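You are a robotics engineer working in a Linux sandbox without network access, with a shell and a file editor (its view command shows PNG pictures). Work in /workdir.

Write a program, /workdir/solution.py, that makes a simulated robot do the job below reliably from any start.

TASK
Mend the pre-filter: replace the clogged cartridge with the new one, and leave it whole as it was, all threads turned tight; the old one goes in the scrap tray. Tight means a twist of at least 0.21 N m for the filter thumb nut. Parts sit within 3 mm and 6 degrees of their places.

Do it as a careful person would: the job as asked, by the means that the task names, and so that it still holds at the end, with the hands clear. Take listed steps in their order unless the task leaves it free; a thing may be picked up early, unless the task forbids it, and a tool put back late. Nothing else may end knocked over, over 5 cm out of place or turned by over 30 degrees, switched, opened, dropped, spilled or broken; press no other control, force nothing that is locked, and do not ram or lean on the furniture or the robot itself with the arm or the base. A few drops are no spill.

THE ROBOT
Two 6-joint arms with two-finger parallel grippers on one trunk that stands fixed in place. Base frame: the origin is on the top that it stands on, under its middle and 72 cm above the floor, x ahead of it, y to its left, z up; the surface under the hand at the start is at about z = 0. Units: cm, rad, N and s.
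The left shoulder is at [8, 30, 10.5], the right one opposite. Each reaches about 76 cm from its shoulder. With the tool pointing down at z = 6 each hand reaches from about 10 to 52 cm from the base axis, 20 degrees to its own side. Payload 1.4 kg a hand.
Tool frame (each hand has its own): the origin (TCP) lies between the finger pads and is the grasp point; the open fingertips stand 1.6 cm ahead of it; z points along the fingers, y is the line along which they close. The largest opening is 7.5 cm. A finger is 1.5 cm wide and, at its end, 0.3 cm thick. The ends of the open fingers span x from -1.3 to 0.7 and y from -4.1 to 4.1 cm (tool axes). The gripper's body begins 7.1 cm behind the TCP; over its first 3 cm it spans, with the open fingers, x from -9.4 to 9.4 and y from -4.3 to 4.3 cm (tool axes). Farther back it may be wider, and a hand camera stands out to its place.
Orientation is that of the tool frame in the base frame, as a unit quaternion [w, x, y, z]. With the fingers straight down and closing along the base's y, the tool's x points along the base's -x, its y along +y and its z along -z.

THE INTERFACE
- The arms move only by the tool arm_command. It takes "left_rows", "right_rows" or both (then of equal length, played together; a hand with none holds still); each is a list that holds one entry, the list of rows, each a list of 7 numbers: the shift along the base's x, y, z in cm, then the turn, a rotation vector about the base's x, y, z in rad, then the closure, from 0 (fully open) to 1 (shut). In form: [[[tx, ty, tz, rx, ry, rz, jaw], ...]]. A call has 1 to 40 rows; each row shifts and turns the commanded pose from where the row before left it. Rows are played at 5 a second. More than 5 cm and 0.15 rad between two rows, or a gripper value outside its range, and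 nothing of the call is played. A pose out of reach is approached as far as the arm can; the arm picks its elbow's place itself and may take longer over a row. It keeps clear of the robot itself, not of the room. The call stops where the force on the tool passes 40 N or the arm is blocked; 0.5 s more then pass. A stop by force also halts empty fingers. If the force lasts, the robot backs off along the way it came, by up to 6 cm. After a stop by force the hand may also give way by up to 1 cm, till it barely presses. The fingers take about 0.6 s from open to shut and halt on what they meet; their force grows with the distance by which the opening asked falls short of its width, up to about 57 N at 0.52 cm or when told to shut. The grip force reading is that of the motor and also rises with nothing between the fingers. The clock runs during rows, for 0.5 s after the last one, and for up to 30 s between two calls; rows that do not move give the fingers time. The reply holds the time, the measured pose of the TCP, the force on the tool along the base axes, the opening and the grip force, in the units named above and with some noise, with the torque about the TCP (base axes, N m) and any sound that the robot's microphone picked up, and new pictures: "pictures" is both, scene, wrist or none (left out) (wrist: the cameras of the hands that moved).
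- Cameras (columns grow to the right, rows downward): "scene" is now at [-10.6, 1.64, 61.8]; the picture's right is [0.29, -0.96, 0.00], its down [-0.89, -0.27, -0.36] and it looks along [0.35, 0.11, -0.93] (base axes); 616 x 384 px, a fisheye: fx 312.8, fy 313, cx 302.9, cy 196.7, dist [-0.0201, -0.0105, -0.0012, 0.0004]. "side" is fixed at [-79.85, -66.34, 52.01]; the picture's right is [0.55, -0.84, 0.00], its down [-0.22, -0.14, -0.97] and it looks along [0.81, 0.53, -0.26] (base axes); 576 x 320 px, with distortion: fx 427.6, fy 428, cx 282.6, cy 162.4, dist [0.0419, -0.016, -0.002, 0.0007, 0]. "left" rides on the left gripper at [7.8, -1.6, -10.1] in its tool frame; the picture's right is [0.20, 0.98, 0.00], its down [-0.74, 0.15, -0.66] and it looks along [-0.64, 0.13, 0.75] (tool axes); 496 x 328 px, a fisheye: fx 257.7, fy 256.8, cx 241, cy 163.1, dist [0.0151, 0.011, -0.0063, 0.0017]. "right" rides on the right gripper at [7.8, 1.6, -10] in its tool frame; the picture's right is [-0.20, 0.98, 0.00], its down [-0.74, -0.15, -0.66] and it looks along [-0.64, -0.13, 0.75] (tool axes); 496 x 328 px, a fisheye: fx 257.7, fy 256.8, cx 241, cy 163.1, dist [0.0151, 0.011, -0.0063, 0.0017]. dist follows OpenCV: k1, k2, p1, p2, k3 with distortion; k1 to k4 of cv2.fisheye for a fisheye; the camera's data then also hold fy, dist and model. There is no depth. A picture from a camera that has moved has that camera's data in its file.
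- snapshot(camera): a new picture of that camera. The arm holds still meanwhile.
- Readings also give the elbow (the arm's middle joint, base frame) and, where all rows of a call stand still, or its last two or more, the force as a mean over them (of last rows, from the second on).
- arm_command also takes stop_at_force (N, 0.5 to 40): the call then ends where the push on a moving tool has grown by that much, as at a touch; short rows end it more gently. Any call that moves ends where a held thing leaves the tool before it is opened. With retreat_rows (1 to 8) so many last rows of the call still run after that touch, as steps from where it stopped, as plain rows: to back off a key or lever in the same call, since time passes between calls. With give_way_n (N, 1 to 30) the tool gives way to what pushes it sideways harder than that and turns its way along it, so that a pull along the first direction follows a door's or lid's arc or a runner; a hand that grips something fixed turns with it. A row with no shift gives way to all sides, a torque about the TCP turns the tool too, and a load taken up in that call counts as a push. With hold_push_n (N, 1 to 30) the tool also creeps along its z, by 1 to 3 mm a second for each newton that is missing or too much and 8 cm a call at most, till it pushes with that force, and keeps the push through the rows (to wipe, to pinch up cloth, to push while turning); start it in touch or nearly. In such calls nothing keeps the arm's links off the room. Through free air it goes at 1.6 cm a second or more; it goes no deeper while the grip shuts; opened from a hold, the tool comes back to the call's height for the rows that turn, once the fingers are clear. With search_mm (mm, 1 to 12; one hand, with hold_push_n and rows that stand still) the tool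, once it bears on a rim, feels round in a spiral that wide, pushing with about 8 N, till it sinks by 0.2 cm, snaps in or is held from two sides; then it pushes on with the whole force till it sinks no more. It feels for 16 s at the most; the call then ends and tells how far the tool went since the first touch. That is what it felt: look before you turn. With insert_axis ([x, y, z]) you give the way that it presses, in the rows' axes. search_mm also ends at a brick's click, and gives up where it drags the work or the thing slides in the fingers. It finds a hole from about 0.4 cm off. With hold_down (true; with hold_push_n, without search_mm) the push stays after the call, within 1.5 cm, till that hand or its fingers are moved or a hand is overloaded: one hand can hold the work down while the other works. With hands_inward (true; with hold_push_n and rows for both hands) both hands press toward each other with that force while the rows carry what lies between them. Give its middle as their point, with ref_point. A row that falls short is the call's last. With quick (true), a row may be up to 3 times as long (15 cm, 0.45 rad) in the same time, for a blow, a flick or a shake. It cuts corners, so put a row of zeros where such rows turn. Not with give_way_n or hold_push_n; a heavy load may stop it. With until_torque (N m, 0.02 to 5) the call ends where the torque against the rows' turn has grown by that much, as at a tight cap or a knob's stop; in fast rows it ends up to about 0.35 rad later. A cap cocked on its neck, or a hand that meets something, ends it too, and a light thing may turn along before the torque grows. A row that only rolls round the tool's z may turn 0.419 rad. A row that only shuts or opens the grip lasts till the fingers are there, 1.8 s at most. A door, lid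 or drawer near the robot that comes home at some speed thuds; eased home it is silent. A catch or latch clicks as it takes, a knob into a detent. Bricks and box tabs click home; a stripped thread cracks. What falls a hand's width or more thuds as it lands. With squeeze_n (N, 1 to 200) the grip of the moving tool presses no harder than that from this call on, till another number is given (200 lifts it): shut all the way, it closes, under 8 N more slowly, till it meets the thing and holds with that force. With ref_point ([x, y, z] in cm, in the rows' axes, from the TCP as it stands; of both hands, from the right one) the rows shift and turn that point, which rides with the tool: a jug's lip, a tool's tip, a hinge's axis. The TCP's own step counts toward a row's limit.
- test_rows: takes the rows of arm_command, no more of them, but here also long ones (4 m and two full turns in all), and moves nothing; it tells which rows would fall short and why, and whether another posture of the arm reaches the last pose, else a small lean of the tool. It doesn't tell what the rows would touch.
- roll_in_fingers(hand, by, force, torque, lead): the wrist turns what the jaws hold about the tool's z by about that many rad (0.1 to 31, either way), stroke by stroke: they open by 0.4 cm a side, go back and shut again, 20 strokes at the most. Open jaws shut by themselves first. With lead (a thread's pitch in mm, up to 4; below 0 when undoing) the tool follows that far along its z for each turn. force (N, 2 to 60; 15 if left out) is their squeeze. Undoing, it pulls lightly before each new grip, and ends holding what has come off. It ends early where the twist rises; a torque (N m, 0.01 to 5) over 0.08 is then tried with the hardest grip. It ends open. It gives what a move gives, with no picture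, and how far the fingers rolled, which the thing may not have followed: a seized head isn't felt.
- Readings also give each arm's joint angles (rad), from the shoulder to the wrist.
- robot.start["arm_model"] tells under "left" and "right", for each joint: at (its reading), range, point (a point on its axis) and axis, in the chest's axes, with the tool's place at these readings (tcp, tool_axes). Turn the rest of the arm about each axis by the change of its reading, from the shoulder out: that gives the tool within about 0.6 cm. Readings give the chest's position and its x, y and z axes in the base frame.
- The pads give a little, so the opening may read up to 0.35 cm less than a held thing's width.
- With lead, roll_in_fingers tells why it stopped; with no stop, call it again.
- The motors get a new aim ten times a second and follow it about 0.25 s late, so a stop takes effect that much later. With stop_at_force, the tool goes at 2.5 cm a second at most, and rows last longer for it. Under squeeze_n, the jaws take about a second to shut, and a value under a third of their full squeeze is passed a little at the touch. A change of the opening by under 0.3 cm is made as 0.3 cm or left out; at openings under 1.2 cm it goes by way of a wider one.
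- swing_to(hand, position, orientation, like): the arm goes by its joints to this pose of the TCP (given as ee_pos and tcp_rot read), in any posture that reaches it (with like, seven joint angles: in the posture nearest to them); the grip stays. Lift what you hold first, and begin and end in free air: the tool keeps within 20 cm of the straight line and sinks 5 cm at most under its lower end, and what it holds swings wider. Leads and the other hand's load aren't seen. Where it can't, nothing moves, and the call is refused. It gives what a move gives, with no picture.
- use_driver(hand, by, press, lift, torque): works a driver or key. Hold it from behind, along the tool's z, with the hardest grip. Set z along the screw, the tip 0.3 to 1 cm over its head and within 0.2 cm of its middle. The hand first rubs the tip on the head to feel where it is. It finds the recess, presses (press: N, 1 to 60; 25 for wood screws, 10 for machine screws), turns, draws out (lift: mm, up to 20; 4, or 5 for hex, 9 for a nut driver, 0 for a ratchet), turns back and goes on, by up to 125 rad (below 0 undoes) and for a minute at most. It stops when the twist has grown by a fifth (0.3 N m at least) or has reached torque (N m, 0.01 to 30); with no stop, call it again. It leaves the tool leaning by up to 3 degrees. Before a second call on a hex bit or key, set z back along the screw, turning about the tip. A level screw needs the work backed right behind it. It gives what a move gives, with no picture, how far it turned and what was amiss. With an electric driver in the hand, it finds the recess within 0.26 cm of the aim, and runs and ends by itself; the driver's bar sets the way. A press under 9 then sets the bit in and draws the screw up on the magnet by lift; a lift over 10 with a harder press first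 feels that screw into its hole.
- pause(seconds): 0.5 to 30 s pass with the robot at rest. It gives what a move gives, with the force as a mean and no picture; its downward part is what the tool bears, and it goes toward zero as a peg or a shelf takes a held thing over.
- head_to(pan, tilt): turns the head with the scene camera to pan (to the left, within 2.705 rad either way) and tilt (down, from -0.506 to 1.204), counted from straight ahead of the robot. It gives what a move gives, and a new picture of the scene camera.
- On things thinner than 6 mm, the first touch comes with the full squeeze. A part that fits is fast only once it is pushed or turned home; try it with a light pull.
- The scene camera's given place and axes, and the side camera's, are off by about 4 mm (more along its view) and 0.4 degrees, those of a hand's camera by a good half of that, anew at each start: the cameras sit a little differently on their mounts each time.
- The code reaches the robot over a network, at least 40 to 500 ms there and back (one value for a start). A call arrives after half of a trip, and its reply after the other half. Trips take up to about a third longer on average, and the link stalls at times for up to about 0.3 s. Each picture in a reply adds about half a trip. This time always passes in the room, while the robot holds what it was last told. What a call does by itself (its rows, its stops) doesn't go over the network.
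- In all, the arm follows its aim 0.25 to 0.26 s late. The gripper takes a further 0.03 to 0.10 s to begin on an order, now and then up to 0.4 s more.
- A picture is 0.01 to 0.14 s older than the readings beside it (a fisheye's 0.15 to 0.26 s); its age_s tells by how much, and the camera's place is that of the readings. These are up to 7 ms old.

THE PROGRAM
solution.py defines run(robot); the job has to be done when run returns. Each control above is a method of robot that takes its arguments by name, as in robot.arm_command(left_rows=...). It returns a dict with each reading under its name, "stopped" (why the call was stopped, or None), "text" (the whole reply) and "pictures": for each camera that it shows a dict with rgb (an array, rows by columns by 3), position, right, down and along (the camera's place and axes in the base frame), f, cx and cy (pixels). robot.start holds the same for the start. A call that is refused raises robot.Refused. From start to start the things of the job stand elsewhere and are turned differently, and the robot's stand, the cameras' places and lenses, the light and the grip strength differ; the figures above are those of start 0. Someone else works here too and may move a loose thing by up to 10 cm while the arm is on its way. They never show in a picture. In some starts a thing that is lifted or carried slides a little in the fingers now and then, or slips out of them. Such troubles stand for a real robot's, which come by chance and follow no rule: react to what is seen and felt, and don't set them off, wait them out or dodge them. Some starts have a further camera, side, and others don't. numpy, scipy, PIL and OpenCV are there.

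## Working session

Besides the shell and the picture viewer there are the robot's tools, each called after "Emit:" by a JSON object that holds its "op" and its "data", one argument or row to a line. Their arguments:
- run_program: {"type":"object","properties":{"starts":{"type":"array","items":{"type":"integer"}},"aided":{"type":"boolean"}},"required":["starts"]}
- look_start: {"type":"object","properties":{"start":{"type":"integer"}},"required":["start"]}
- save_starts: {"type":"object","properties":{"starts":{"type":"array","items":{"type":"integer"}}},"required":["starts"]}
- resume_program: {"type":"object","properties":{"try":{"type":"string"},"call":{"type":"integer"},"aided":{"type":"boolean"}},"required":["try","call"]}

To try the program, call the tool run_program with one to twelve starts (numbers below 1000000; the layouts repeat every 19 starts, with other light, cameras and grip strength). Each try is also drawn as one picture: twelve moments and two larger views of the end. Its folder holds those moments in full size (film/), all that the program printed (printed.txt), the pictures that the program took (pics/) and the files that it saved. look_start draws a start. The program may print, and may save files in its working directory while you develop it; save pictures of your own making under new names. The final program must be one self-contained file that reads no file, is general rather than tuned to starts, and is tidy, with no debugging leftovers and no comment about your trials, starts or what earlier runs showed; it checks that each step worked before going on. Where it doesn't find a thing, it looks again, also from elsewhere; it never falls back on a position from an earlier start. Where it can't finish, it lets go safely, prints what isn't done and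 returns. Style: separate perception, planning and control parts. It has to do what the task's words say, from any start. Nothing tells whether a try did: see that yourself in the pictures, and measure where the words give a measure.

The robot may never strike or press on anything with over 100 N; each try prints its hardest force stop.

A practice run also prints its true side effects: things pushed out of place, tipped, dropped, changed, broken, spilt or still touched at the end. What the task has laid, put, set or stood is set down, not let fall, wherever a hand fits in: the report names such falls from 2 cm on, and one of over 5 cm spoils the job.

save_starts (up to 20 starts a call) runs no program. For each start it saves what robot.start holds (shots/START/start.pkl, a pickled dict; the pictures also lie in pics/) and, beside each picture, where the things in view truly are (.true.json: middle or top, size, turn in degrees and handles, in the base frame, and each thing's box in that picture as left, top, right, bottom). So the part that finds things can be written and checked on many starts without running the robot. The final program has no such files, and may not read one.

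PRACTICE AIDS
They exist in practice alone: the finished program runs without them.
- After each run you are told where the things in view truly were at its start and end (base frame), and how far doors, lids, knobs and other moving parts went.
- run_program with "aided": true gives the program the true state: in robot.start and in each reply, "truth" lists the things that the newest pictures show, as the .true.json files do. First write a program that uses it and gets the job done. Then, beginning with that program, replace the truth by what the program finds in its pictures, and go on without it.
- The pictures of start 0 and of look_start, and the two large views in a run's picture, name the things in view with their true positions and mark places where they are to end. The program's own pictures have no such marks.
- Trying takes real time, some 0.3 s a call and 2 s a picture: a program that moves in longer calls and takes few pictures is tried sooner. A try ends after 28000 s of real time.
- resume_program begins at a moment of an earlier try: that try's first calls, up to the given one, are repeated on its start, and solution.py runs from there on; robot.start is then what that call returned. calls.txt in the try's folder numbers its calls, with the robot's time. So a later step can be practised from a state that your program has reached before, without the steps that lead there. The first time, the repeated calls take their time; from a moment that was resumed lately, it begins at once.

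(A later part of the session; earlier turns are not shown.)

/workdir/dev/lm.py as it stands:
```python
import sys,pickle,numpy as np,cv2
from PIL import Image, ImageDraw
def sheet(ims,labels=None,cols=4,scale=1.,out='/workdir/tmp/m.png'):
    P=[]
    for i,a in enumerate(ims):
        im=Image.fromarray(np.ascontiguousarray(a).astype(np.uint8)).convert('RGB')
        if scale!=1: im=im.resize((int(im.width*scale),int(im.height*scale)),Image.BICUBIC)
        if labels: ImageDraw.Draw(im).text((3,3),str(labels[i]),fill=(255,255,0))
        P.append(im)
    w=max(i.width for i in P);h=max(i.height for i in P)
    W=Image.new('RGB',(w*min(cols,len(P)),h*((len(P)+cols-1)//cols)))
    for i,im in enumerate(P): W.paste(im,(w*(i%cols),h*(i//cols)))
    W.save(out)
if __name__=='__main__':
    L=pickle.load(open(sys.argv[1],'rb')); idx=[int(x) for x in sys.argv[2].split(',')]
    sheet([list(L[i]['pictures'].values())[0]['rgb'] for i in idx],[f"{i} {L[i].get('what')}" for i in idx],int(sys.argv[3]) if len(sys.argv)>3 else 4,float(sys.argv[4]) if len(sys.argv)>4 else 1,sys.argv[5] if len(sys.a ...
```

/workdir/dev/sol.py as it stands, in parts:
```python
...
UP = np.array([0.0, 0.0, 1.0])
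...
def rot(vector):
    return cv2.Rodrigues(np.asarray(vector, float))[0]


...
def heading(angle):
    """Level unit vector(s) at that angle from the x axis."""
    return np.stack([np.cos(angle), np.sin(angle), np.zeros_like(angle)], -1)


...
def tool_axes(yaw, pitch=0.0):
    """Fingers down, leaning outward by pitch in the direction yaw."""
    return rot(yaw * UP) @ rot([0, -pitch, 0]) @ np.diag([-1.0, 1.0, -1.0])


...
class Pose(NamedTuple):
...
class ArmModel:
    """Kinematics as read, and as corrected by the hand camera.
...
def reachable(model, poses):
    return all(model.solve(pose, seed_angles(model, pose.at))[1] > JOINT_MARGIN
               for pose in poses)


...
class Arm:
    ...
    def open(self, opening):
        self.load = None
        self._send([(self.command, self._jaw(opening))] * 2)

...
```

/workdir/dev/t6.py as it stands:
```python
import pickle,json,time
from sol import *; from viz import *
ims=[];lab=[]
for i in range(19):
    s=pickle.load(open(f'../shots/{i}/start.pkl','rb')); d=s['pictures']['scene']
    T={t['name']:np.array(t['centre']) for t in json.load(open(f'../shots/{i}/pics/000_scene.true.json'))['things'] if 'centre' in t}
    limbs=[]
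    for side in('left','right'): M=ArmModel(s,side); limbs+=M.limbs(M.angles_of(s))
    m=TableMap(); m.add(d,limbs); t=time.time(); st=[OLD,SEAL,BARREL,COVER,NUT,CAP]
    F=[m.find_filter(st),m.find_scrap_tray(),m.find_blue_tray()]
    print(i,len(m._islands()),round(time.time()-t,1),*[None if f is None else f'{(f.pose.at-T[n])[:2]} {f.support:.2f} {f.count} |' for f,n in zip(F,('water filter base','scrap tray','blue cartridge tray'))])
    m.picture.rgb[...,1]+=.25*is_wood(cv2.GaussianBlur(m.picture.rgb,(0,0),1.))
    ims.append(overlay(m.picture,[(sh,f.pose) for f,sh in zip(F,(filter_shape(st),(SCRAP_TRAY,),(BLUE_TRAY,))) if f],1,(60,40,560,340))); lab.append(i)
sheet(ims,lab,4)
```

```bash
cd /workdir/dev; sed -i 's/F=\[m.find_filter(st),m.find_scrap_tray(),m.find_blue_tray()\]/F=m.find_things(st); F=[F[0],F[2],F[1]]/' t6.py; python t6.py
```

```text
0 7 2.6 [-0.49  0.12] 0.83 78 | [-0.49  0.49] 0.75 36 | [-0.66 -0.01] 0.96 32 |
1 7 2.8 [ 0.23 -0.12] 0.83 79 | None [ 0.14 -0.29] 0.96 32 |
2 6 2.5 [0.03 0.45] 0.83 81 | [0.16 0.61] 0.62 36 | None
3 7 2.8 [ 0.75 -0.01] 0.81 78 | [0.61 0.27] 0.79 36 | None
4 7 2.8 None [-0.31  0.66] 0.63 32 | [-0.39  0.69] 0.97 32 |
5 7 2.2 [-0.14 -0.04] 0.83 81 | [-0.2  -0.09] 0.75 36 | [-0.24 -0.13] 0.94 32 |
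6 8 3.0 [0.13 0.37] 0.85 80 | [0.2  0.28] 0.63 36 | None
7 7 2.8 [-0.06 -0.13] 0.85 79 | [-0.22  0.1 ] 0.71 36 | [-0.1  -0.25] 0.93 32 |
8 8 3.4 [0.08 0.35] 0.85 80 | [0.24 0.67] 0.70 36 | None
9 5 2.1 [ 0.4  -0.75] 0.84 79 | [ 0.16 -0.68] 0.74 36 | None
10 6 2.7 [ 0.09 -0.31] 0.82 78 | [-0.12 -0.1 ] 0.60 36 | None
11 8 3.1 [0.25 0.52] 0.82 79 | [-0.02  0.73] 0.69 30 | [0.18 0.64] 0.89 32 |
12 7 2.7 [0.7  0.46] 0.86 79 | [0.7  0.41] 0.62 36 | None
13 8 2.6 [-0.94  0.58] 0.81 80 | [-0.97  0.74] 0.77 36 | [-1.05  0.67] 0.93 29 |
14 8 2.8 [0.27 0.53] 0.81 78 | [ 0.22 -0.02] 0.70 36 | None
15 7 1.8 [-0.06 -0.11] 0.83 78 | [-0.03 -0.54] 0.68 36 | [-0.19 -0.04] 0.93 32 |
16 6 2.3 [-0.08  0.43] 0.82 79 | [0.17 0.44] 0.67 36 | [-0.17  0.41] 0.92 32 |
17 7 2.0 [0.66 0.42] 0.76 80 | [0.6  0.82] 0.82 36 | None
18 5 1.6 [-0.21 -0.29] 0.83 78 | [-0.51 -0.02] 0.74 36 | None
```

Emit:
{"op": "run_program", "data": {
  "starts": [0,1,6],
  "aided": true
}}

```text
start 0: the program ran to its end; ended at 387 s after 228 calls; force stops 0; side effects: none; picture: runs/013_start0/film.png
truly, at the start (base frame, cm): water filter base middle [14.1, 8.5, 6.6], turned -145.0 degrees; new cartridge middle [19.8, 23.6, 3.5], turned -91.0 degrees; filter barrel middle [14.1, 8.5, 6.6], turned -145.0 degrees; filter cover middle [14.1, 8.5, 10.3], turned -145.0 degrees; filter thumb nut middle [14.1, 8.5, 11.7], turned -145.0 degrees; rod cap middle [14.1, 8.5, 13.3], turned -145.0 degrees; clogged cartridge middle [14.1, 8.5, 6.0], turned -145.0 degrees; scrap tray top [22.9, -19.2, 0.4], turned -92.0 degrees; scrap tray middle [22.9, -19.2, 1.3], turned -92.0 degrees; blue cartridge tray middle [19.8, 23.6, 1.1], turned -91.0 degrees; water filter leaflet middle [45.7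, -0.5, 13.3], turned -99.0 degrees; flat batteries drawer middle [67.7, 18.8, 30.4], slid to 0.0 (shut 0.0, open 9.0); massager frame middle [22.5, -34.0, -16.2], turned -90.0 degrees; toothbrush station base middle [20.5, 23.0, -18.0], turned -90.0 degrees; spare pegs drawer middle [67.7, 9.6, 30.4], slid to 0.0 (shut 0.0, open 9.0); odds and ends drawer middle [67.7, -8.8, 30.4], slid to 0.0 (shut 0.0, open 9.0)
truly, at the end (base frame, cm): water filter base middle [14.1, 8.5, 6.6], turned -145.0 degrees; new cartridge middle [19.8, 23.6, 3.5], turned -91.0 degrees; cartridge seal middle [8.9, -5.7, 0.6], turned -160.0 degrees; filter barrel middle [28.0, 0.8, 3.6], turned -128.0 degrees; filter cover middle [30.9, 37.8, 0.8], turned -58.0 degrees; filter thumb nut middle [31.7, 27.9, 0.6], turned -179.0 degrees; rod cap middle [28.4, 16.2, 0.9], turned -107.0 degrees; clogged cartridge middle [25.2, 48.4, 3.0], turned -28.0 degrees; scrap tray top [22.9, -19.2, 0.4], turned -92.0 degrees; blue cartridge tray middle [19.8, 23.6, 1.1], turned -91.0 degrees; scrap tray middle [22.9, -19.2, 1.3], turned -92.0 degrees; weighted airer foot middle [21.5, 51.0, -17.4], turned -90.0 degrees; massager frame middle [22.5, -34.0, -16.2], turned -90.0 degrees
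truly, parts that move: flat batteries drawer slides from 0 (shut) to 90 (open) mm: 0 at the start, 0 to 0 on the way, 0 at the end; spare pegs drawer slides from 0 (shut) to 90 (open) mm: 0 at the start, 0 to 0 on the way, 0 at the end; odds and ends drawer slides from 0 (shut) to 90 (open) mm: 0 at the start, 0 to 0 on the way, 0 at the end; rubber bands drawer slides from 0 (shut) to 90 (open) mm: 0 at the start, 0 to 0 on the way, 0 at the end
 
== #160 t=280.1 stow barrel
      #162 fit r2.5 d [ 0.09 -0.05 -0.1 ] s0.76 n143
   #162 t=286.5 locate_filter  -> None [13.47  7.59  0.  ] true [14.1  8.5  0. ]
      #163 t=286.5 snapshot  taken
   grip barrel pitch 0.25 turn 0.00 from [13.47  7.59  3.  ] to [27.23 -0.32  0.  ]
   #169 t=293.2 settle [13.47  7.59  9.2 ] 0.12 -> None err [-0.32  0.52  0.3 ]
   #170 t=295.2 shut 30 -> None w 5.37
   #171 t=299.1 pick barrel  -> None [ 1.58 -0.    6.01] w 5.37
      #172 t=299.1 snapshot  taken
   #179 t=310.7 feel [27.25 -0.34  7.61] -3.20 0.40 -> True moved [ -0.56   0.7  -13.73] F [-1.0, -0.1, 6.8] w 5.37
   #182 t=314.3 release  -> [27.2  -0.27  0.03] 
== #183 t=314.3 stow seal
      #185 fit r2.5 d [-0.   -0.01 -0.1 ] s0.85 n142
   #185 t=318.9 locate_filter  -> None [13.46  7.54  0.  ] true [14.1  8.5  0. ]
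      #186 t=318.9 snapshot  taken
   grip seal pitch 0.00 turn 0.00 from [13.46  7.54  9.  ] to [ 7.89 -6.96  0.  ]
   #191 t=324.0 settle [13.46  7.54 10.85] 0.12 -> None err [-0.01  0.88  0.19]
   #192 t=326.1 shut 30 -> None w 3.4
   #193 t=328.7 pick seal  -> None [-0.05 -0.01  1.86] w 3.4
      #194 t=328.7 snapshot  taken
   #200 t=338.8 feel [ 7.89 -6.9   3.26] -3.20 0.40 -> True moved [  0.21   0.64 -10.93] F [-1.8, 0.2, 4.2] w 3.4
   #203 t=342.4 release  -> [ 7.91 -6.91  0.31] 
== #204 t=342.4 discard 
      #206 fit r2.5 d [-0.11  0.06  0.01] s0.74 n142
   #206 t=347.2 locate_filter  -> None [13.33  7.63  0.  ] true [14.1  8.5  0. ]
   grip clogged cartridge pitch 0.25 turn 0.00 from [13.33  7.63  3.  ] to [ 21.73 -16.89   0.4 ]
   #210 t=351.9 settle [13.33  7.63  8.2 ] 0.12 -> None err [-0.15  0.72  0.27]
   #211 t=354.1 shut 30 -> None w 3.38
   #212 t=358.2 pick clogged cartridge  -> None [ 1.28 -0.01  5.01] w 3.36
      #215 fit r2.5 d [-0.73 -1.49  0.86] s0.87 n60
   #215 t=362.6 locate_scrap_tray  -> None [ 21.64 -20.28   0.86] vs truth(rel) [-4.95 -2.08  8.64] mm tilt 0
Could not put the clogged cartridge in the scrap tray: the arm cannot bring the clogged cartridge to its place.
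Not done: put the clogged cartridge in the scrap tray; put on the new cartridge; put on the seal; put on the barrel; put on the cover; put on the thumb nut; tighten the thumb nut; put on the cap; check the filter
== #216 t=362.6 leave 
      #216 t=362.6 snapshot  taken
   #223 t=378.1 feel [24.12 47.21  6.57] -3.20 0.40 -> True moved [  2.94   3.15 -15.28] F [0.2, 0.0, 6.3] w 3.34
   #226 t=381.7 release  -> [24.45 47.61 -0.13] 
calls 229 time 386.8

start 1: the program ran to its end; ended at 36 s after 9 calls; force stops 0; side effects: none; picture: runs/013_start1/film.png
truly, at the start (base frame, cm): water filter base middle [19.3, -18.1, 6.6], turned -123.0 degrees; new cartridge middle [18.0, 4.0, 3.5], turned -109.0 degrees; filter barrel middle [19.3, -18.1, 6.6], turned -123.0 degrees; filter cover middle [19.3, -18.1, 10.3], turned -123.0 degrees; filter thumb nut middle [19.3, -18.1, 11.7], turned -123.0 degrees; rod cap middle [19.3, -18.1, 13.3], turned -123.0 degrees; clogged cartridge middle [19.3, -18.1, 6.0], turned -123.0 degrees; scrap tray top [20.5, -40.0, 0.4], turned -90.0 degrees; water filter leaflet middle [41.0, -20.2, 13.3], turned -93.0 degrees; scrap tray middle [20.5, -40.0, 1.3], turned -90.0 degrees; blue cartridge tray middle [18.0, 4.0, 1.1], turned -109.0 degrees; odds and ends drawer middle [67.7, -28.8, 30.4], slid to 0.0 (shut 0.0, open 9.0); rubber bands drawer middle [67.7, -19.6, 30.4], slid to 0.0 (shut 0.0, open 9.0); spare batteries drawer middle [67.7, -28.8, 37.0], slid to 0.0 (shut 0.0, open 9.0)
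truly, at the end (base frame, cm): water filter base middle [19.3, -18.1, 6.6], turned -123.0 degrees; new cartridge middle [18.0, 4.0, 3.5], turned -109.0 degrees; filter barrel middle [19.3, -18.1, 6.6], turned -123.0 degrees; filter cover middle [19.3, -18.1, 10.3], turned -123.0 degrees; filter thumb nut middle [19.3, -18.1, 11.7], turned -123.0 degrees; rod cap middle [19.3, -18.1, 13.3], turned -123.0 degrees; clogged cartridge middle [19.3, -18.1, 6.0], turned -123.0 degrees; scrap tray top [20.5, -40.0, 0.4], turned -90.0 degrees; scrap tray middle [20.5, -40.0, 1.3], turned -90.0 degrees; water filter leaflet middle [41.0, -20.2, 13.3], turned -93.0 degrees
truly, parts that move: odds and ends drawer slides from 0 (shut) to 90 (open) mm: 0 at the start, 0 to 0 on the way, 0 at the end; rubber bands drawer slides from 0 (shut) to 90 (open) mm: 0 at the start, 0 to 0 on the way, 0 at the end; spare batteries drawer slides from 0 (shut) to 90 (open) mm: 0 at the start, 0 to 0 on the way, 0 at the end
== #1 t=0.0 survey 
Could not find the filter and the trays: the filter and its two trays are not all in sight.
Not done: find the filter and the trays; calibrate the arm; take off the cap; undo the thumb nut; take off the thumb nut; take off the cover; take off the barrel; take off the seal; put the clogged cartridge in the scrap tray; put on the new cartridge; put on the seal; put on the barrel; put on the cover; put on the thumb nut; tighten the thumb nut; put on the cap; check the filter
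== #10 t=35.7 leave 
calls 10 time 35.7

start 6: the program ran to its end; ended at 55 s after 19 calls; force stops 0; side effects: none; picture: runs/013_start6/film.png
truly, at the start (base frame, cm): water filter base middle [9.6, 14.1, 6.6], turned -82.0 degrees; new cartridge middle [19.8, 29.8, 3.5], turned -89.0 degrees; filter barrel middle [9.6, 14.1, 6.6], turned -82.0 degrees; filter cover middle [9.6, 14.1, 10.3], turned -82.0 degrees; filter thumb nut middle [9.6, 14.1, 11.7], turned -82.0 degrees; rod cap middle [9.6, 14.1, 13.3], turned -82.0 degrees; clogged cartridge middle [9.6, 14.1, 6.0], turned -82.0 degrees; scrap tray top [23.0, -18.9, 0.4], turned -87.0 degrees; scrap tray middle [23.0, -18.9, 1.3], turned -87.0 degrees; blue cartridge tray middle [19.8, 29.8, 1.1], turned -89.0 degrees; water filter leaflet middle [48.1, -5.1, 13.3], turned -92.0 degrees; massager frame middle [22.5, -34.0, -16.2], turned -90.0 degrees; flat batteries drawer middle [67.7, 18.8, 30.4], slid to 0.0 (shut 0.0, open 9.0); toothbrush station base middle [20.5, 23.0, -18.0], turned -90.0 degrees; coat buttons drawer middle [67.7, 18.8, 37.0], slid to 0.0 (shut 0.0, open 9.0); spare pegs drawer middle [67.7, 9.6, 30.4], slid to 0.0 (shut 0.0, open 9.0)
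truly, at the end (base frame, cm): water filter base middle [9.6, 14.1, 6.6], turned -82.0 degrees; new cartridge middle [19.8, 29.8, 3.5], turned -89.0 degrees; filter barrel middle [9.6, 14.1, 6.6], turned -82.0 degrees; filter cover middle [9.6, 14.1, 10.3], turned -82.0 degrees; filter thumb nut middle [9.6, 14.1, 11.7], turned -82.0 degrees; rod cap middle [9.6, 14.1, 13.3], turned -82.0 degrees; clogged cartridge middle [9.6, 14.1, 6.0], turned -82.0 degrees; scrap tray top [23.0, -18.9, 0.4], turned -87.0 degrees; blue cartridge tray middle [19.8, 29.8, 1.1], turned -89.0 degrees; scrap tray middle [23.0, -18.9, 1.3], turned -87.0 degrees; massager frame middle [22.5, -34.0, -16.2], turned -90.0 degrees
truly, parts that move: flat batteries drawer slides from 0 (shut) to 90 (open) mm: 0 at the start, 0 to 0 on the way, 0 at the end; coat buttons drawer slides from 0 (shut) to 90 (open) mm: 0 at the start, 0 to 0 on the way, 0 at the end; spare pegs drawer slides from 0 (shut) to 90 (open) mm: 0 at the start, 0 to 0 on the way, 0 at the end
== #1 t=0.0 survey 
   #5 t=16.9 survey  -> None left base [ 9.73 14.47 -0.  ] 99 true [ 9.6 14.1  0. ] new [20.01 30.16  0.5 ] [19.8 29.8  0.5] scrap [ 23.04 -18.52   0.  ] [ 23.  -18.9   0. ]
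== #6 t=16.9 calibrate 
      #8 fit r14.0 d [-0.45 -0.61  0.37] s0.78 n147
      #11 fit r14.0 d [-0.07 -0.    0.33] s0.77 n148
      #14 fit r14.0 d [-0.01 -0.02  0.33] s0.79 n142
      #17 fit r14.0 d [-0.05  0.03  0.35] s0.81 n137
Could not calibrate the arm: the filter was not found.
Not done: calibrate the arm; take off the cap; undo the thumb nut; take off the thumb nut; take off the cover; take off the barrel; take off the seal; put the clogged cartridge in the scrap tray; put on the new cartridge; put on the seal; put on the barrel; put on the cover; put on the thumb nut; tighten the thumb nut; put on the cap; check the filter
== #18 t=46.0 leave 
calls 20 time 54.6
```

```bash
cd /workdir; cat runs/013_start6/printed.txt | cut -c1-200 | head -30; cut -c1-220 runs/013_start0/printed.txt | head -130; cat runs/013_start1/printed.txt | cut -c1-200
```

```text
== #1 t=0.0 survey 
   #5 t=16.9 survey  -> None left base [ 9.73 14.47 -0.  ] 99 true [ 9.6 14.1  0. ] new [20.01 30.16  0.5 ] [19.8 29.8  0.5] scrap [ 23.04 -18.52   0.  ] [ 23.  -18.9   0. ]
== #6 t=16.9 calibrate 
      #8 fit r14.0 d [-0.45 -0.61  0.37] s0.78 n147
      #11 fit r14.0 d [-0.07 -0.    0.33] s0.77 n148
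      #14 fit r14.0 d [-0.01 -0.02  0.33] s0.79 n142
      #17 fit r14.0 d [-0.05  0.03  0.35] s0.81 n137
Could not calibrate the arm: the filter was not found.
Not done: calibrate the arm; take off the cap; undo the thumb nut; take off the thumb nut; take off the cover; take off the barrel; take off the seal; put the clogged cartridge in the scrap tray; put 
== #18 t=46.0 leave 
calls 20 time 54.6
== #1 t=0.0 survey 
   #5 t=17.1 survey  -> None left base [13.61  8.62 -0.  ] 35 true [14.1  8.5  0. ] new [19.15 23.53  0.5 ] [19.8 23.6  0.5] scrap [ 22.37 -18.79   0.  ] [ 22.9 -19.2   0. ]
== #6 t=17.1 calibrate 
      #8 fit r4.5 d [ 0.98 -2.32  0.65] s0.97 n96
      calib 1 [14.09  6.72  0.  ] misfit 0.02 mm
      calib 2 [13.16  7.78  0.  ] misfit 0.36 mm
      calib 3 [13.34  7.51  0.  ] misfit 0.58 mm
      calib 4 [13.42  7.56  0.  ] misfit 0.56 mm
      calib 5 [13.38  7.64  0.  ] misfit 0.53 mm
      calib 6 [13.43  7.67  0.  ] misfit 0.67 mm
      calib 7 [13.47  7.66  0.  ] misfit 0.67 mm
      calib 8 [13.43  7.68  0.  ] misfit 0.74 mm
      calib 9 [13.42  7.65  0.  ] misfit 0.74 mm
      calib 10 [13.41  7.61  0.  ] misfit 0.74 mm
      calib 11 [13.4   7.62  0.  ] misfit 0.75 mm
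   #41 t=74.8 sight_filter  -> True err [ 0.51 -0.54 -0.73] [-0.34 -0.47  0.24 -0.01 -0.31  3.25 -2.11  1.18] mount [ 0.08  0.15 -0.29] s0.98 wood [154. 119.  75.]
== #42 t=74.8 stow cap
      #44 fit r2.5 d [-0.03  0.   -0.03] s0.84 n182
   #44 t=77.4 locate_filter  -> None [13.36  7.64  0.  ] true [14.1  8.5  0. ]
      #45 t=77.4 snapshot  taken
   grip cap pitch 0.00 turn 0.00 from [13.36  7.64 12.4 ] to [27.47 15.31  0.  ]
   #50 t=82.2 settle [13.36  7.64 14.45] 0.12 -> None err [-0.63 -0.4   0.78]
   #51 t=84.3 shut 30 -> None w 1.68
      #52 t=85.9 arm_command  heard: pop
   #52 t=85.9 pick cap  -> None [0.04 0.   2.02] w 1.68
      #53 t=85.9 snapshot  taken
   #60 t=96.6 feel [27.5  15.29  3.42] -3.20 0.40 -> True moved [  0.94  -1.2  -15.45] F [0.1, -0.4, 7.0] w 1.68
   #63 t=100.2 release  -> [27.57 15.18 -0.15] 
== #64 t=100.2 unscrew 
      #66 fit r2.5 d [-0.   -0.01 -0.02] s0.87 n161
   #66 t=105.1 locate_filter  -> None [13.34  7.65  0.  ] true [14.1  8.5  0. ]
   #70 t=109.5 settle [13.34  7.65 12.95] 0.12 -> None err [-0.53 -0.24 -0.13]
   #72 t=109.5 reach_nut thumb nut 0.00 -> (-1.25 -3.00 0.50) 
      stroke t=116.8 [13.55  7.68 12.86] w 2.71 T -0.06
      stroke t=125.5 [13.52  7.63 13.03] w 2.92 T -0.04
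      stroke t=134.2 [13.48  7.65 13.02] w 2.75 T -0.04
      stroke t=142.6 [13.48  7.65 13.05] w 2.95 T -0.04
      stroke t=151.5 [13.44  7.64 13.09] w 2.75 T -0.08
      stroke t=159.9 [13.43  7.64 13.11] w 2.95 T -0.05
      stroke t=168.6 [13.45  7.66 13.18] w 2.75 T -0.07
      stroke t=177.1 [13.37  7.6  13.3 ] w 2.94 T -0.07
      stroke t=185.6 [13.45  7.64 13.29] w 2.77 T -0.04
      stroke t=194.2 [13.43  7.65 13.23] w 2.95 T -0.07
      stroke t=203.0 [13.39  7.59 13.45] w 2.76 T -0.03
      stroke t=211.3 [13.42  7.61 13.44] w 2.95 T -0.04
   #109 t=212.8 feel [13.34  7.65 13.55] 0.60 0.60 -> False moved [ 0.78 -0.07  4.13] F [-1.3, 0.4, -3.3] w 2.95
== #112 t=215.1 stow thumb nut
      #114 fit r2.5 d [ 0.02 -0.08  0.01] s0.88 n162
   #114 t=221.6 locate_filter  -> None [13.33  7.62  0.  ] true [14.1  8.5  0. ]
      #115 t=221.6 snapshot  taken
   grip thumb nut pitch 0.00 turn 0.00 from [13.33  7.62 11.7 ] to [30.83 27.    0.  ]
   #122 t=228.0 settle [13.33  7.62 13.7 ] 0.12 -> None err [-0.12  0.98 -0.03]
   #123 t=229.6 shut 30 -> None w 2.88
   #124 t=231.6 pick thumb nut  -> None [-0.09 -0.    2.  ] w 2.88
      #125 t=231.6 snapshot  taken
   #132 t=243.4 feel [30.73 27.01  3.4 ] -3.20 0.40 -> True moved [  1.65  -0.35 -15.89] F [0.8, -0.5, 4.7] w 2.88
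   #135 t=246.9 release  -> [31.   26.96 -0.19] 
== #136 t=246.9 stow cover
      #138 fit r2.5 d [0.09 0.09 0.01] s0.88 n121
   #138 t=252.7 locate_filter  -> None [13.39  7.71  0.  ] true [14.1  8.5  0. ]
      #139 t=252.7 snapshot  taken
   grip cover pitch 0.00 turn 0.00 from [13.39  7.71  9.6 ] to [30.04 36.9   0.  ]
   #146 t=259.3 settle [13.39  7.71 11.85] 0.12 -> None err [ 0.57  1.2  -0.73]
   #147 t=261.1 shut 30 -> None w 5.47
   #148 t=264.0 pick cover  -> None [-0.16  0.    2.19] w 5.47
      #149 t=264.0 snapshot  taken
   #156 t=276.6 feel [29.89 36.86  3.59] -3.20 0.40 -> True moved [  0.72  -0.41 -15.72] F [0.7, -0.6, 6.2] w 5.47
   #159 t=280.1 release  -> [30.12 36.87 -0.17] 
== #160 t=280.1 stow barrel
      #162 fit r2.5 d [ 0.09 -0.05 -0.1 ] s0.76 n143
   #162 t=286.5 locate_filter  -> None [13.47  7.59  0.  ] true [14.1  8.5  0. ]
      #163 t=286.5 snapshot  taken
   grip barrel pitch 0.25 turn 0.00 from [13.47  7.59  3.  ] to [27.23 -0.32  0.  ]
   #169 t=293.2 settle [13.47  7.59  9.2 ] 0.12 -> None err [-0.32  0.52  0.3 ]
   #170 t=295.2 shut 30 -> None w 5.37
   #171 t=299.1 pick barrel  -> None [ 1.58 -0.    6.01] w 5.37
      #172 t=299.1 snapshot  taken
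   #179 t=310.7 feel [27.25 -0.34  7.61] -3.20 0.40 -> True moved [ -0.56   0.7  -13.73] F [-1.0, -0.1, 6.8] w 5.37
   #182 t=314.3 release  -> [27.2  -0.27  0.03] 
== #183 t=314.3 stow seal
      #185 fit r2.5 d [-0.   -0.01 -0.1 ] s0.85 n142
   #185 t=318.9 locate_filter  -> None [13.46  7.54  0.  ] true [14.1  8.5  0. ]
      #186 t=318.9 snapshot  taken
   grip seal pitch 0.00 turn 0.00 from [13.46  7.54  9.  ] to [ 7.89 -6.96  0.  ]
   #191 t=324.0 settle [13.46  7.54 10.85] 0.12 -> None err [-0.01  0.88  0.19]
   #192 t=326.1 shut 30 -> None w 3.4
   #193 t=328.7 pick seal  -> None [-0.05 -0.01  1.86] w 3.4
      #194 t=328.7 snapshot  taken
   #200 t=338.8 feel [ 7.89 -6.9   3.26] -3.20 0.40 -> True moved [  0.21   0.64 -10.93] F [-1.8, 0.2, 4.2] w 3.4
   #203 t=342.4 release  -> [ 7.91 -6.91  0.31] 
== #204 t=342.4 discard 
      #206 fit r2.5 d [-0.11  0.06  0.01] s0.74 n142
   #206 t=347.2 locate_filter  -> None [13.33  7.63  0.  ] true [14.1  8.5  0. ]
   grip clogged cartridge pitch 0.25 turn 0.00 from [13.33  7.63  3.  ] to [ 21.73 -16.89   0.4 ]
   #210 t=351.9 settle [13.33  7.63  8.2 ] 0.12 -> None err [-0.15  0.72  0.27]
   #211 t=354.1 shut 30 -> None w 3.38
   #212 t=358.2 pick clogged cartridge  -> None [ 1.28 -0.01  5.01] w 3.36
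      #215 fit r2.5 d [-0.73 -1.49  0.86] s0.87 n60
   #215 t=362.6 locate_scrap_tray  -> None [ 21.64 -20.28   0.86] vs truth(rel) [-4.95 -2.08  8.64] mm tilt 0
Could not put the clogged cartridge in the scrap tray: the arm cannot bring the clogged cartridge to its place.
Not done: put the clogged cartridge in the scrap tray; put on the new cartridge; put on the seal; put on the barrel; put on the cover; put on the thumb nut; tighten the thumb nut; put on the cap; check the filter
== #216 t=362.6 leave 
      #216 t=362.6 snapshot  taken
   #223 t=378.1 feel [24.12 47.21  6.57] -3.20 0.40 -> True moved [  2.94   3.15 -15.28] F [0.2, 0.0, 6.3] w 3.34
   #226 t=381.7 release  -> [24.45 47.61 -0.13] 
calls 229 time 386.8
== #1 t=0.0 survey 
Could not find the filter and the trays: the filter and its two trays are not all in sight.
Not done: find the filter and the trays; calibrate the arm; take off the cap; undo the thumb nut; take off the thumb nut; take off the cover; take off the barrel; take off the seal; put the clogged ca
== #10 t=35.7 leave 
calls 10 time 35.7
```

View /workdir/runs/013_start0/film.png

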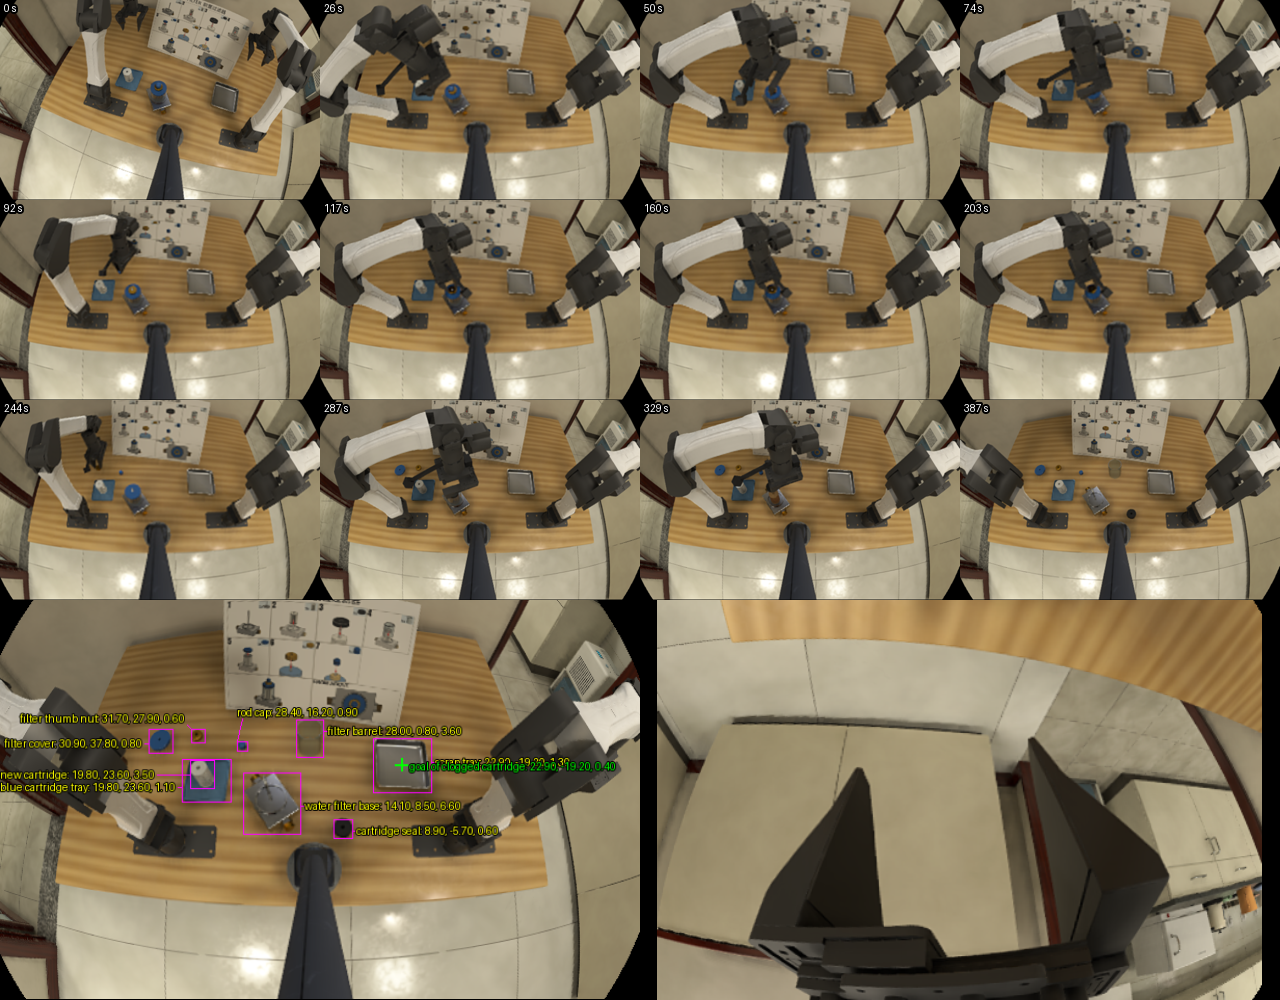

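```bash
cd /workdir/dev; python lm.py ../runs/013_start1/log.pkl 5,6,7,8 2 1; cat > t9.py <<'E'
import pickle
from sol import *
s=pickle.load(open('../shots/6/start.pkl','rb')); M=ArmModel(s,'left')
print(M.limits.round(2),M.foot)
for turn in (0,.8,1.6):
  for z in (10.5,17,20,22):
    print('turn',turn,'z',z,end=': ')
    for r in (8,10,12,14,16,18,20,24,30,36,42):
        ok=[p for p in np.arange(0,.9,.05) if reachable(M,[Pose(M.foot+r*heading(-1.)+z*UP,rot(p*np.cross(heading(-1.),UP))@tool_axes(-1+turn))])]
        print(f'r{r}:',f'{ok[0]:.2f}-{ok[-1]:.2f}' if ok else '--',end=' ')
    print()
E
python t9.py
```

```text
[[-2.58  3.02]
 [-1.54  2.06]
 [ 0.03  3.05]
 [-1.54  1.54]
 [ 0.03  3.11]
 [-2.06  2.06]] [ 6.01 30.    0.  ]
turn 0 z 10.5: r8: 0.00-0.80 r10: 0.00-0.85 r12: 0.00-0.85 r14: 0.00-0.85 r16: 0.00-0.85 r18: 0.00-0.85 r20: 0.00-0.85 r24: 0.00-0.85 r30: 0.00-0.85 r36: 0.00-0.85 r42: 0.10-0.85 
turn 0 z 17: r8: 0.50-0.85 r10: 0.30-0.85 r12: 0.20-0.85 r14: 0.15-0.85 r16: 0.10-0.85 r18: 0.05-0.85 r20: 0.05-0.85 r24: 0.05-0.85 r30: 0.05-0.85 r36: 0.15-0.85 r42: 0.25-0.85 
turn 0 z 20: r8: 0.65-0.85 r10: 0.50-0.85 r12: 0.40-0.85 r14: 0.35-0.85 r16: 0.25-0.85 r18: 0.25-0.85 r20: 0.20-0.85 r24: 0.15-0.85 r30: 0.20-0.85 r36: 0.25-0.85 r42: 0.35-0.85 
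turn 0 z 22: r8: 0.75-0.85 r10: 0.60-0.85 r12: 0.50-0.85 r14: 0.45-0.85 r16: 0.35-0.85 r18: 0.35-0.85 r20: 0.30-0.85 r24: 0.25-0.85 r30: 0.25-0.85 r36: 0.30-0.85 r42: 0.40-0.85 
turn 0.8 z 10.5: r8: 0.00-0.55 r10: 0.00-0.75 r12: 0.00-0.85 r14: 0.00-0.85 r16: 0.00-0.85 r18: 0.00-0.85 r20: 0.00-0.85 r24: 0.00-0.85 r30: 0.00-0.85 r36: 0.00-0.85 r42: 0.05-0.85 
turn 0.8 z 17: r8: -- r10: 0.40-0.60 r12: 0.25-0.85 r14: 0.15-0.85 r16: 0.10-0.85 r18: 0.05-0.85 r20: 0.05-0.85 r24: 0.05-0.85 r30: 0.05-0.85 r36: 0.15-0.85 r42: 0.20-0.85 
turn 0.8 z 20: r8: -- r10: -- r12: 0.45-0.80 r14: 0.35-0.85 r16: 0.30-0.85 r18: 0.25-0.85 r20: 0.20-0.85 r24: 0.15-0.85 r30: 0.15-0.85 r36: 0.20-0.85 r42: 0.30-0.85 
turn 0.8 z 22: r8: -- r10: -- r12: 0.60-0.75 r14: 0.45-0.85 r16: 0.40-0.85 r18: 0.35-0.85 r20: 0.30-0.85 r24: 0.25-0.85 r30: 0.25-0.85 r36: 0.30-0.85 r42: 0.35-0.85 
turn 1.6 z 10.5: r8: 0.15-0.25 r10: 0.00-0.55 r12: 0.00-0.75 r14: 0.00-0.85 r16: 0.00-0.85 r18: 0.00-0.85 r20: 0.00-0.85 r24: 0.00-0.85 r30: 0.00-0.85 r36: 0.00-0.85 r42: 0.00-0.85 
turn 1.6 z 17: r8: -- r10: -- r12: 0.40-0.55 r14: 0.25-0.85 r16: 0.15-0.85 r18: 0.10-0.85 r20: 0.10-0.85 r24: 0.05-0.85 r30: 0.05-0.85 r36: 0.10-0.85 r42: 0.15-0.85 
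turn 1.6 z 20: r8: -- r10: -- r12: -- r14: 0.45-0.80 r16: 0.35-0.85 r18: 0.25-0.85 r20: 0.20-0.85 r24: 0.15-0.85 r30: 0.15-0.85 r36: 0.20-0.85 r42: 0.25-0.85 
turn 1.6 z 22: r8: -- r10: -- r12: -- r14: 0.60-0.70 r16: 0.45-0.85 r18: 0.35-0.85 r20: 0.30-0.85 r24: 0.25-0.85 r30: 0.20-0.85 r36: 0.25-0.85 r42: 0.30-0.85 
```

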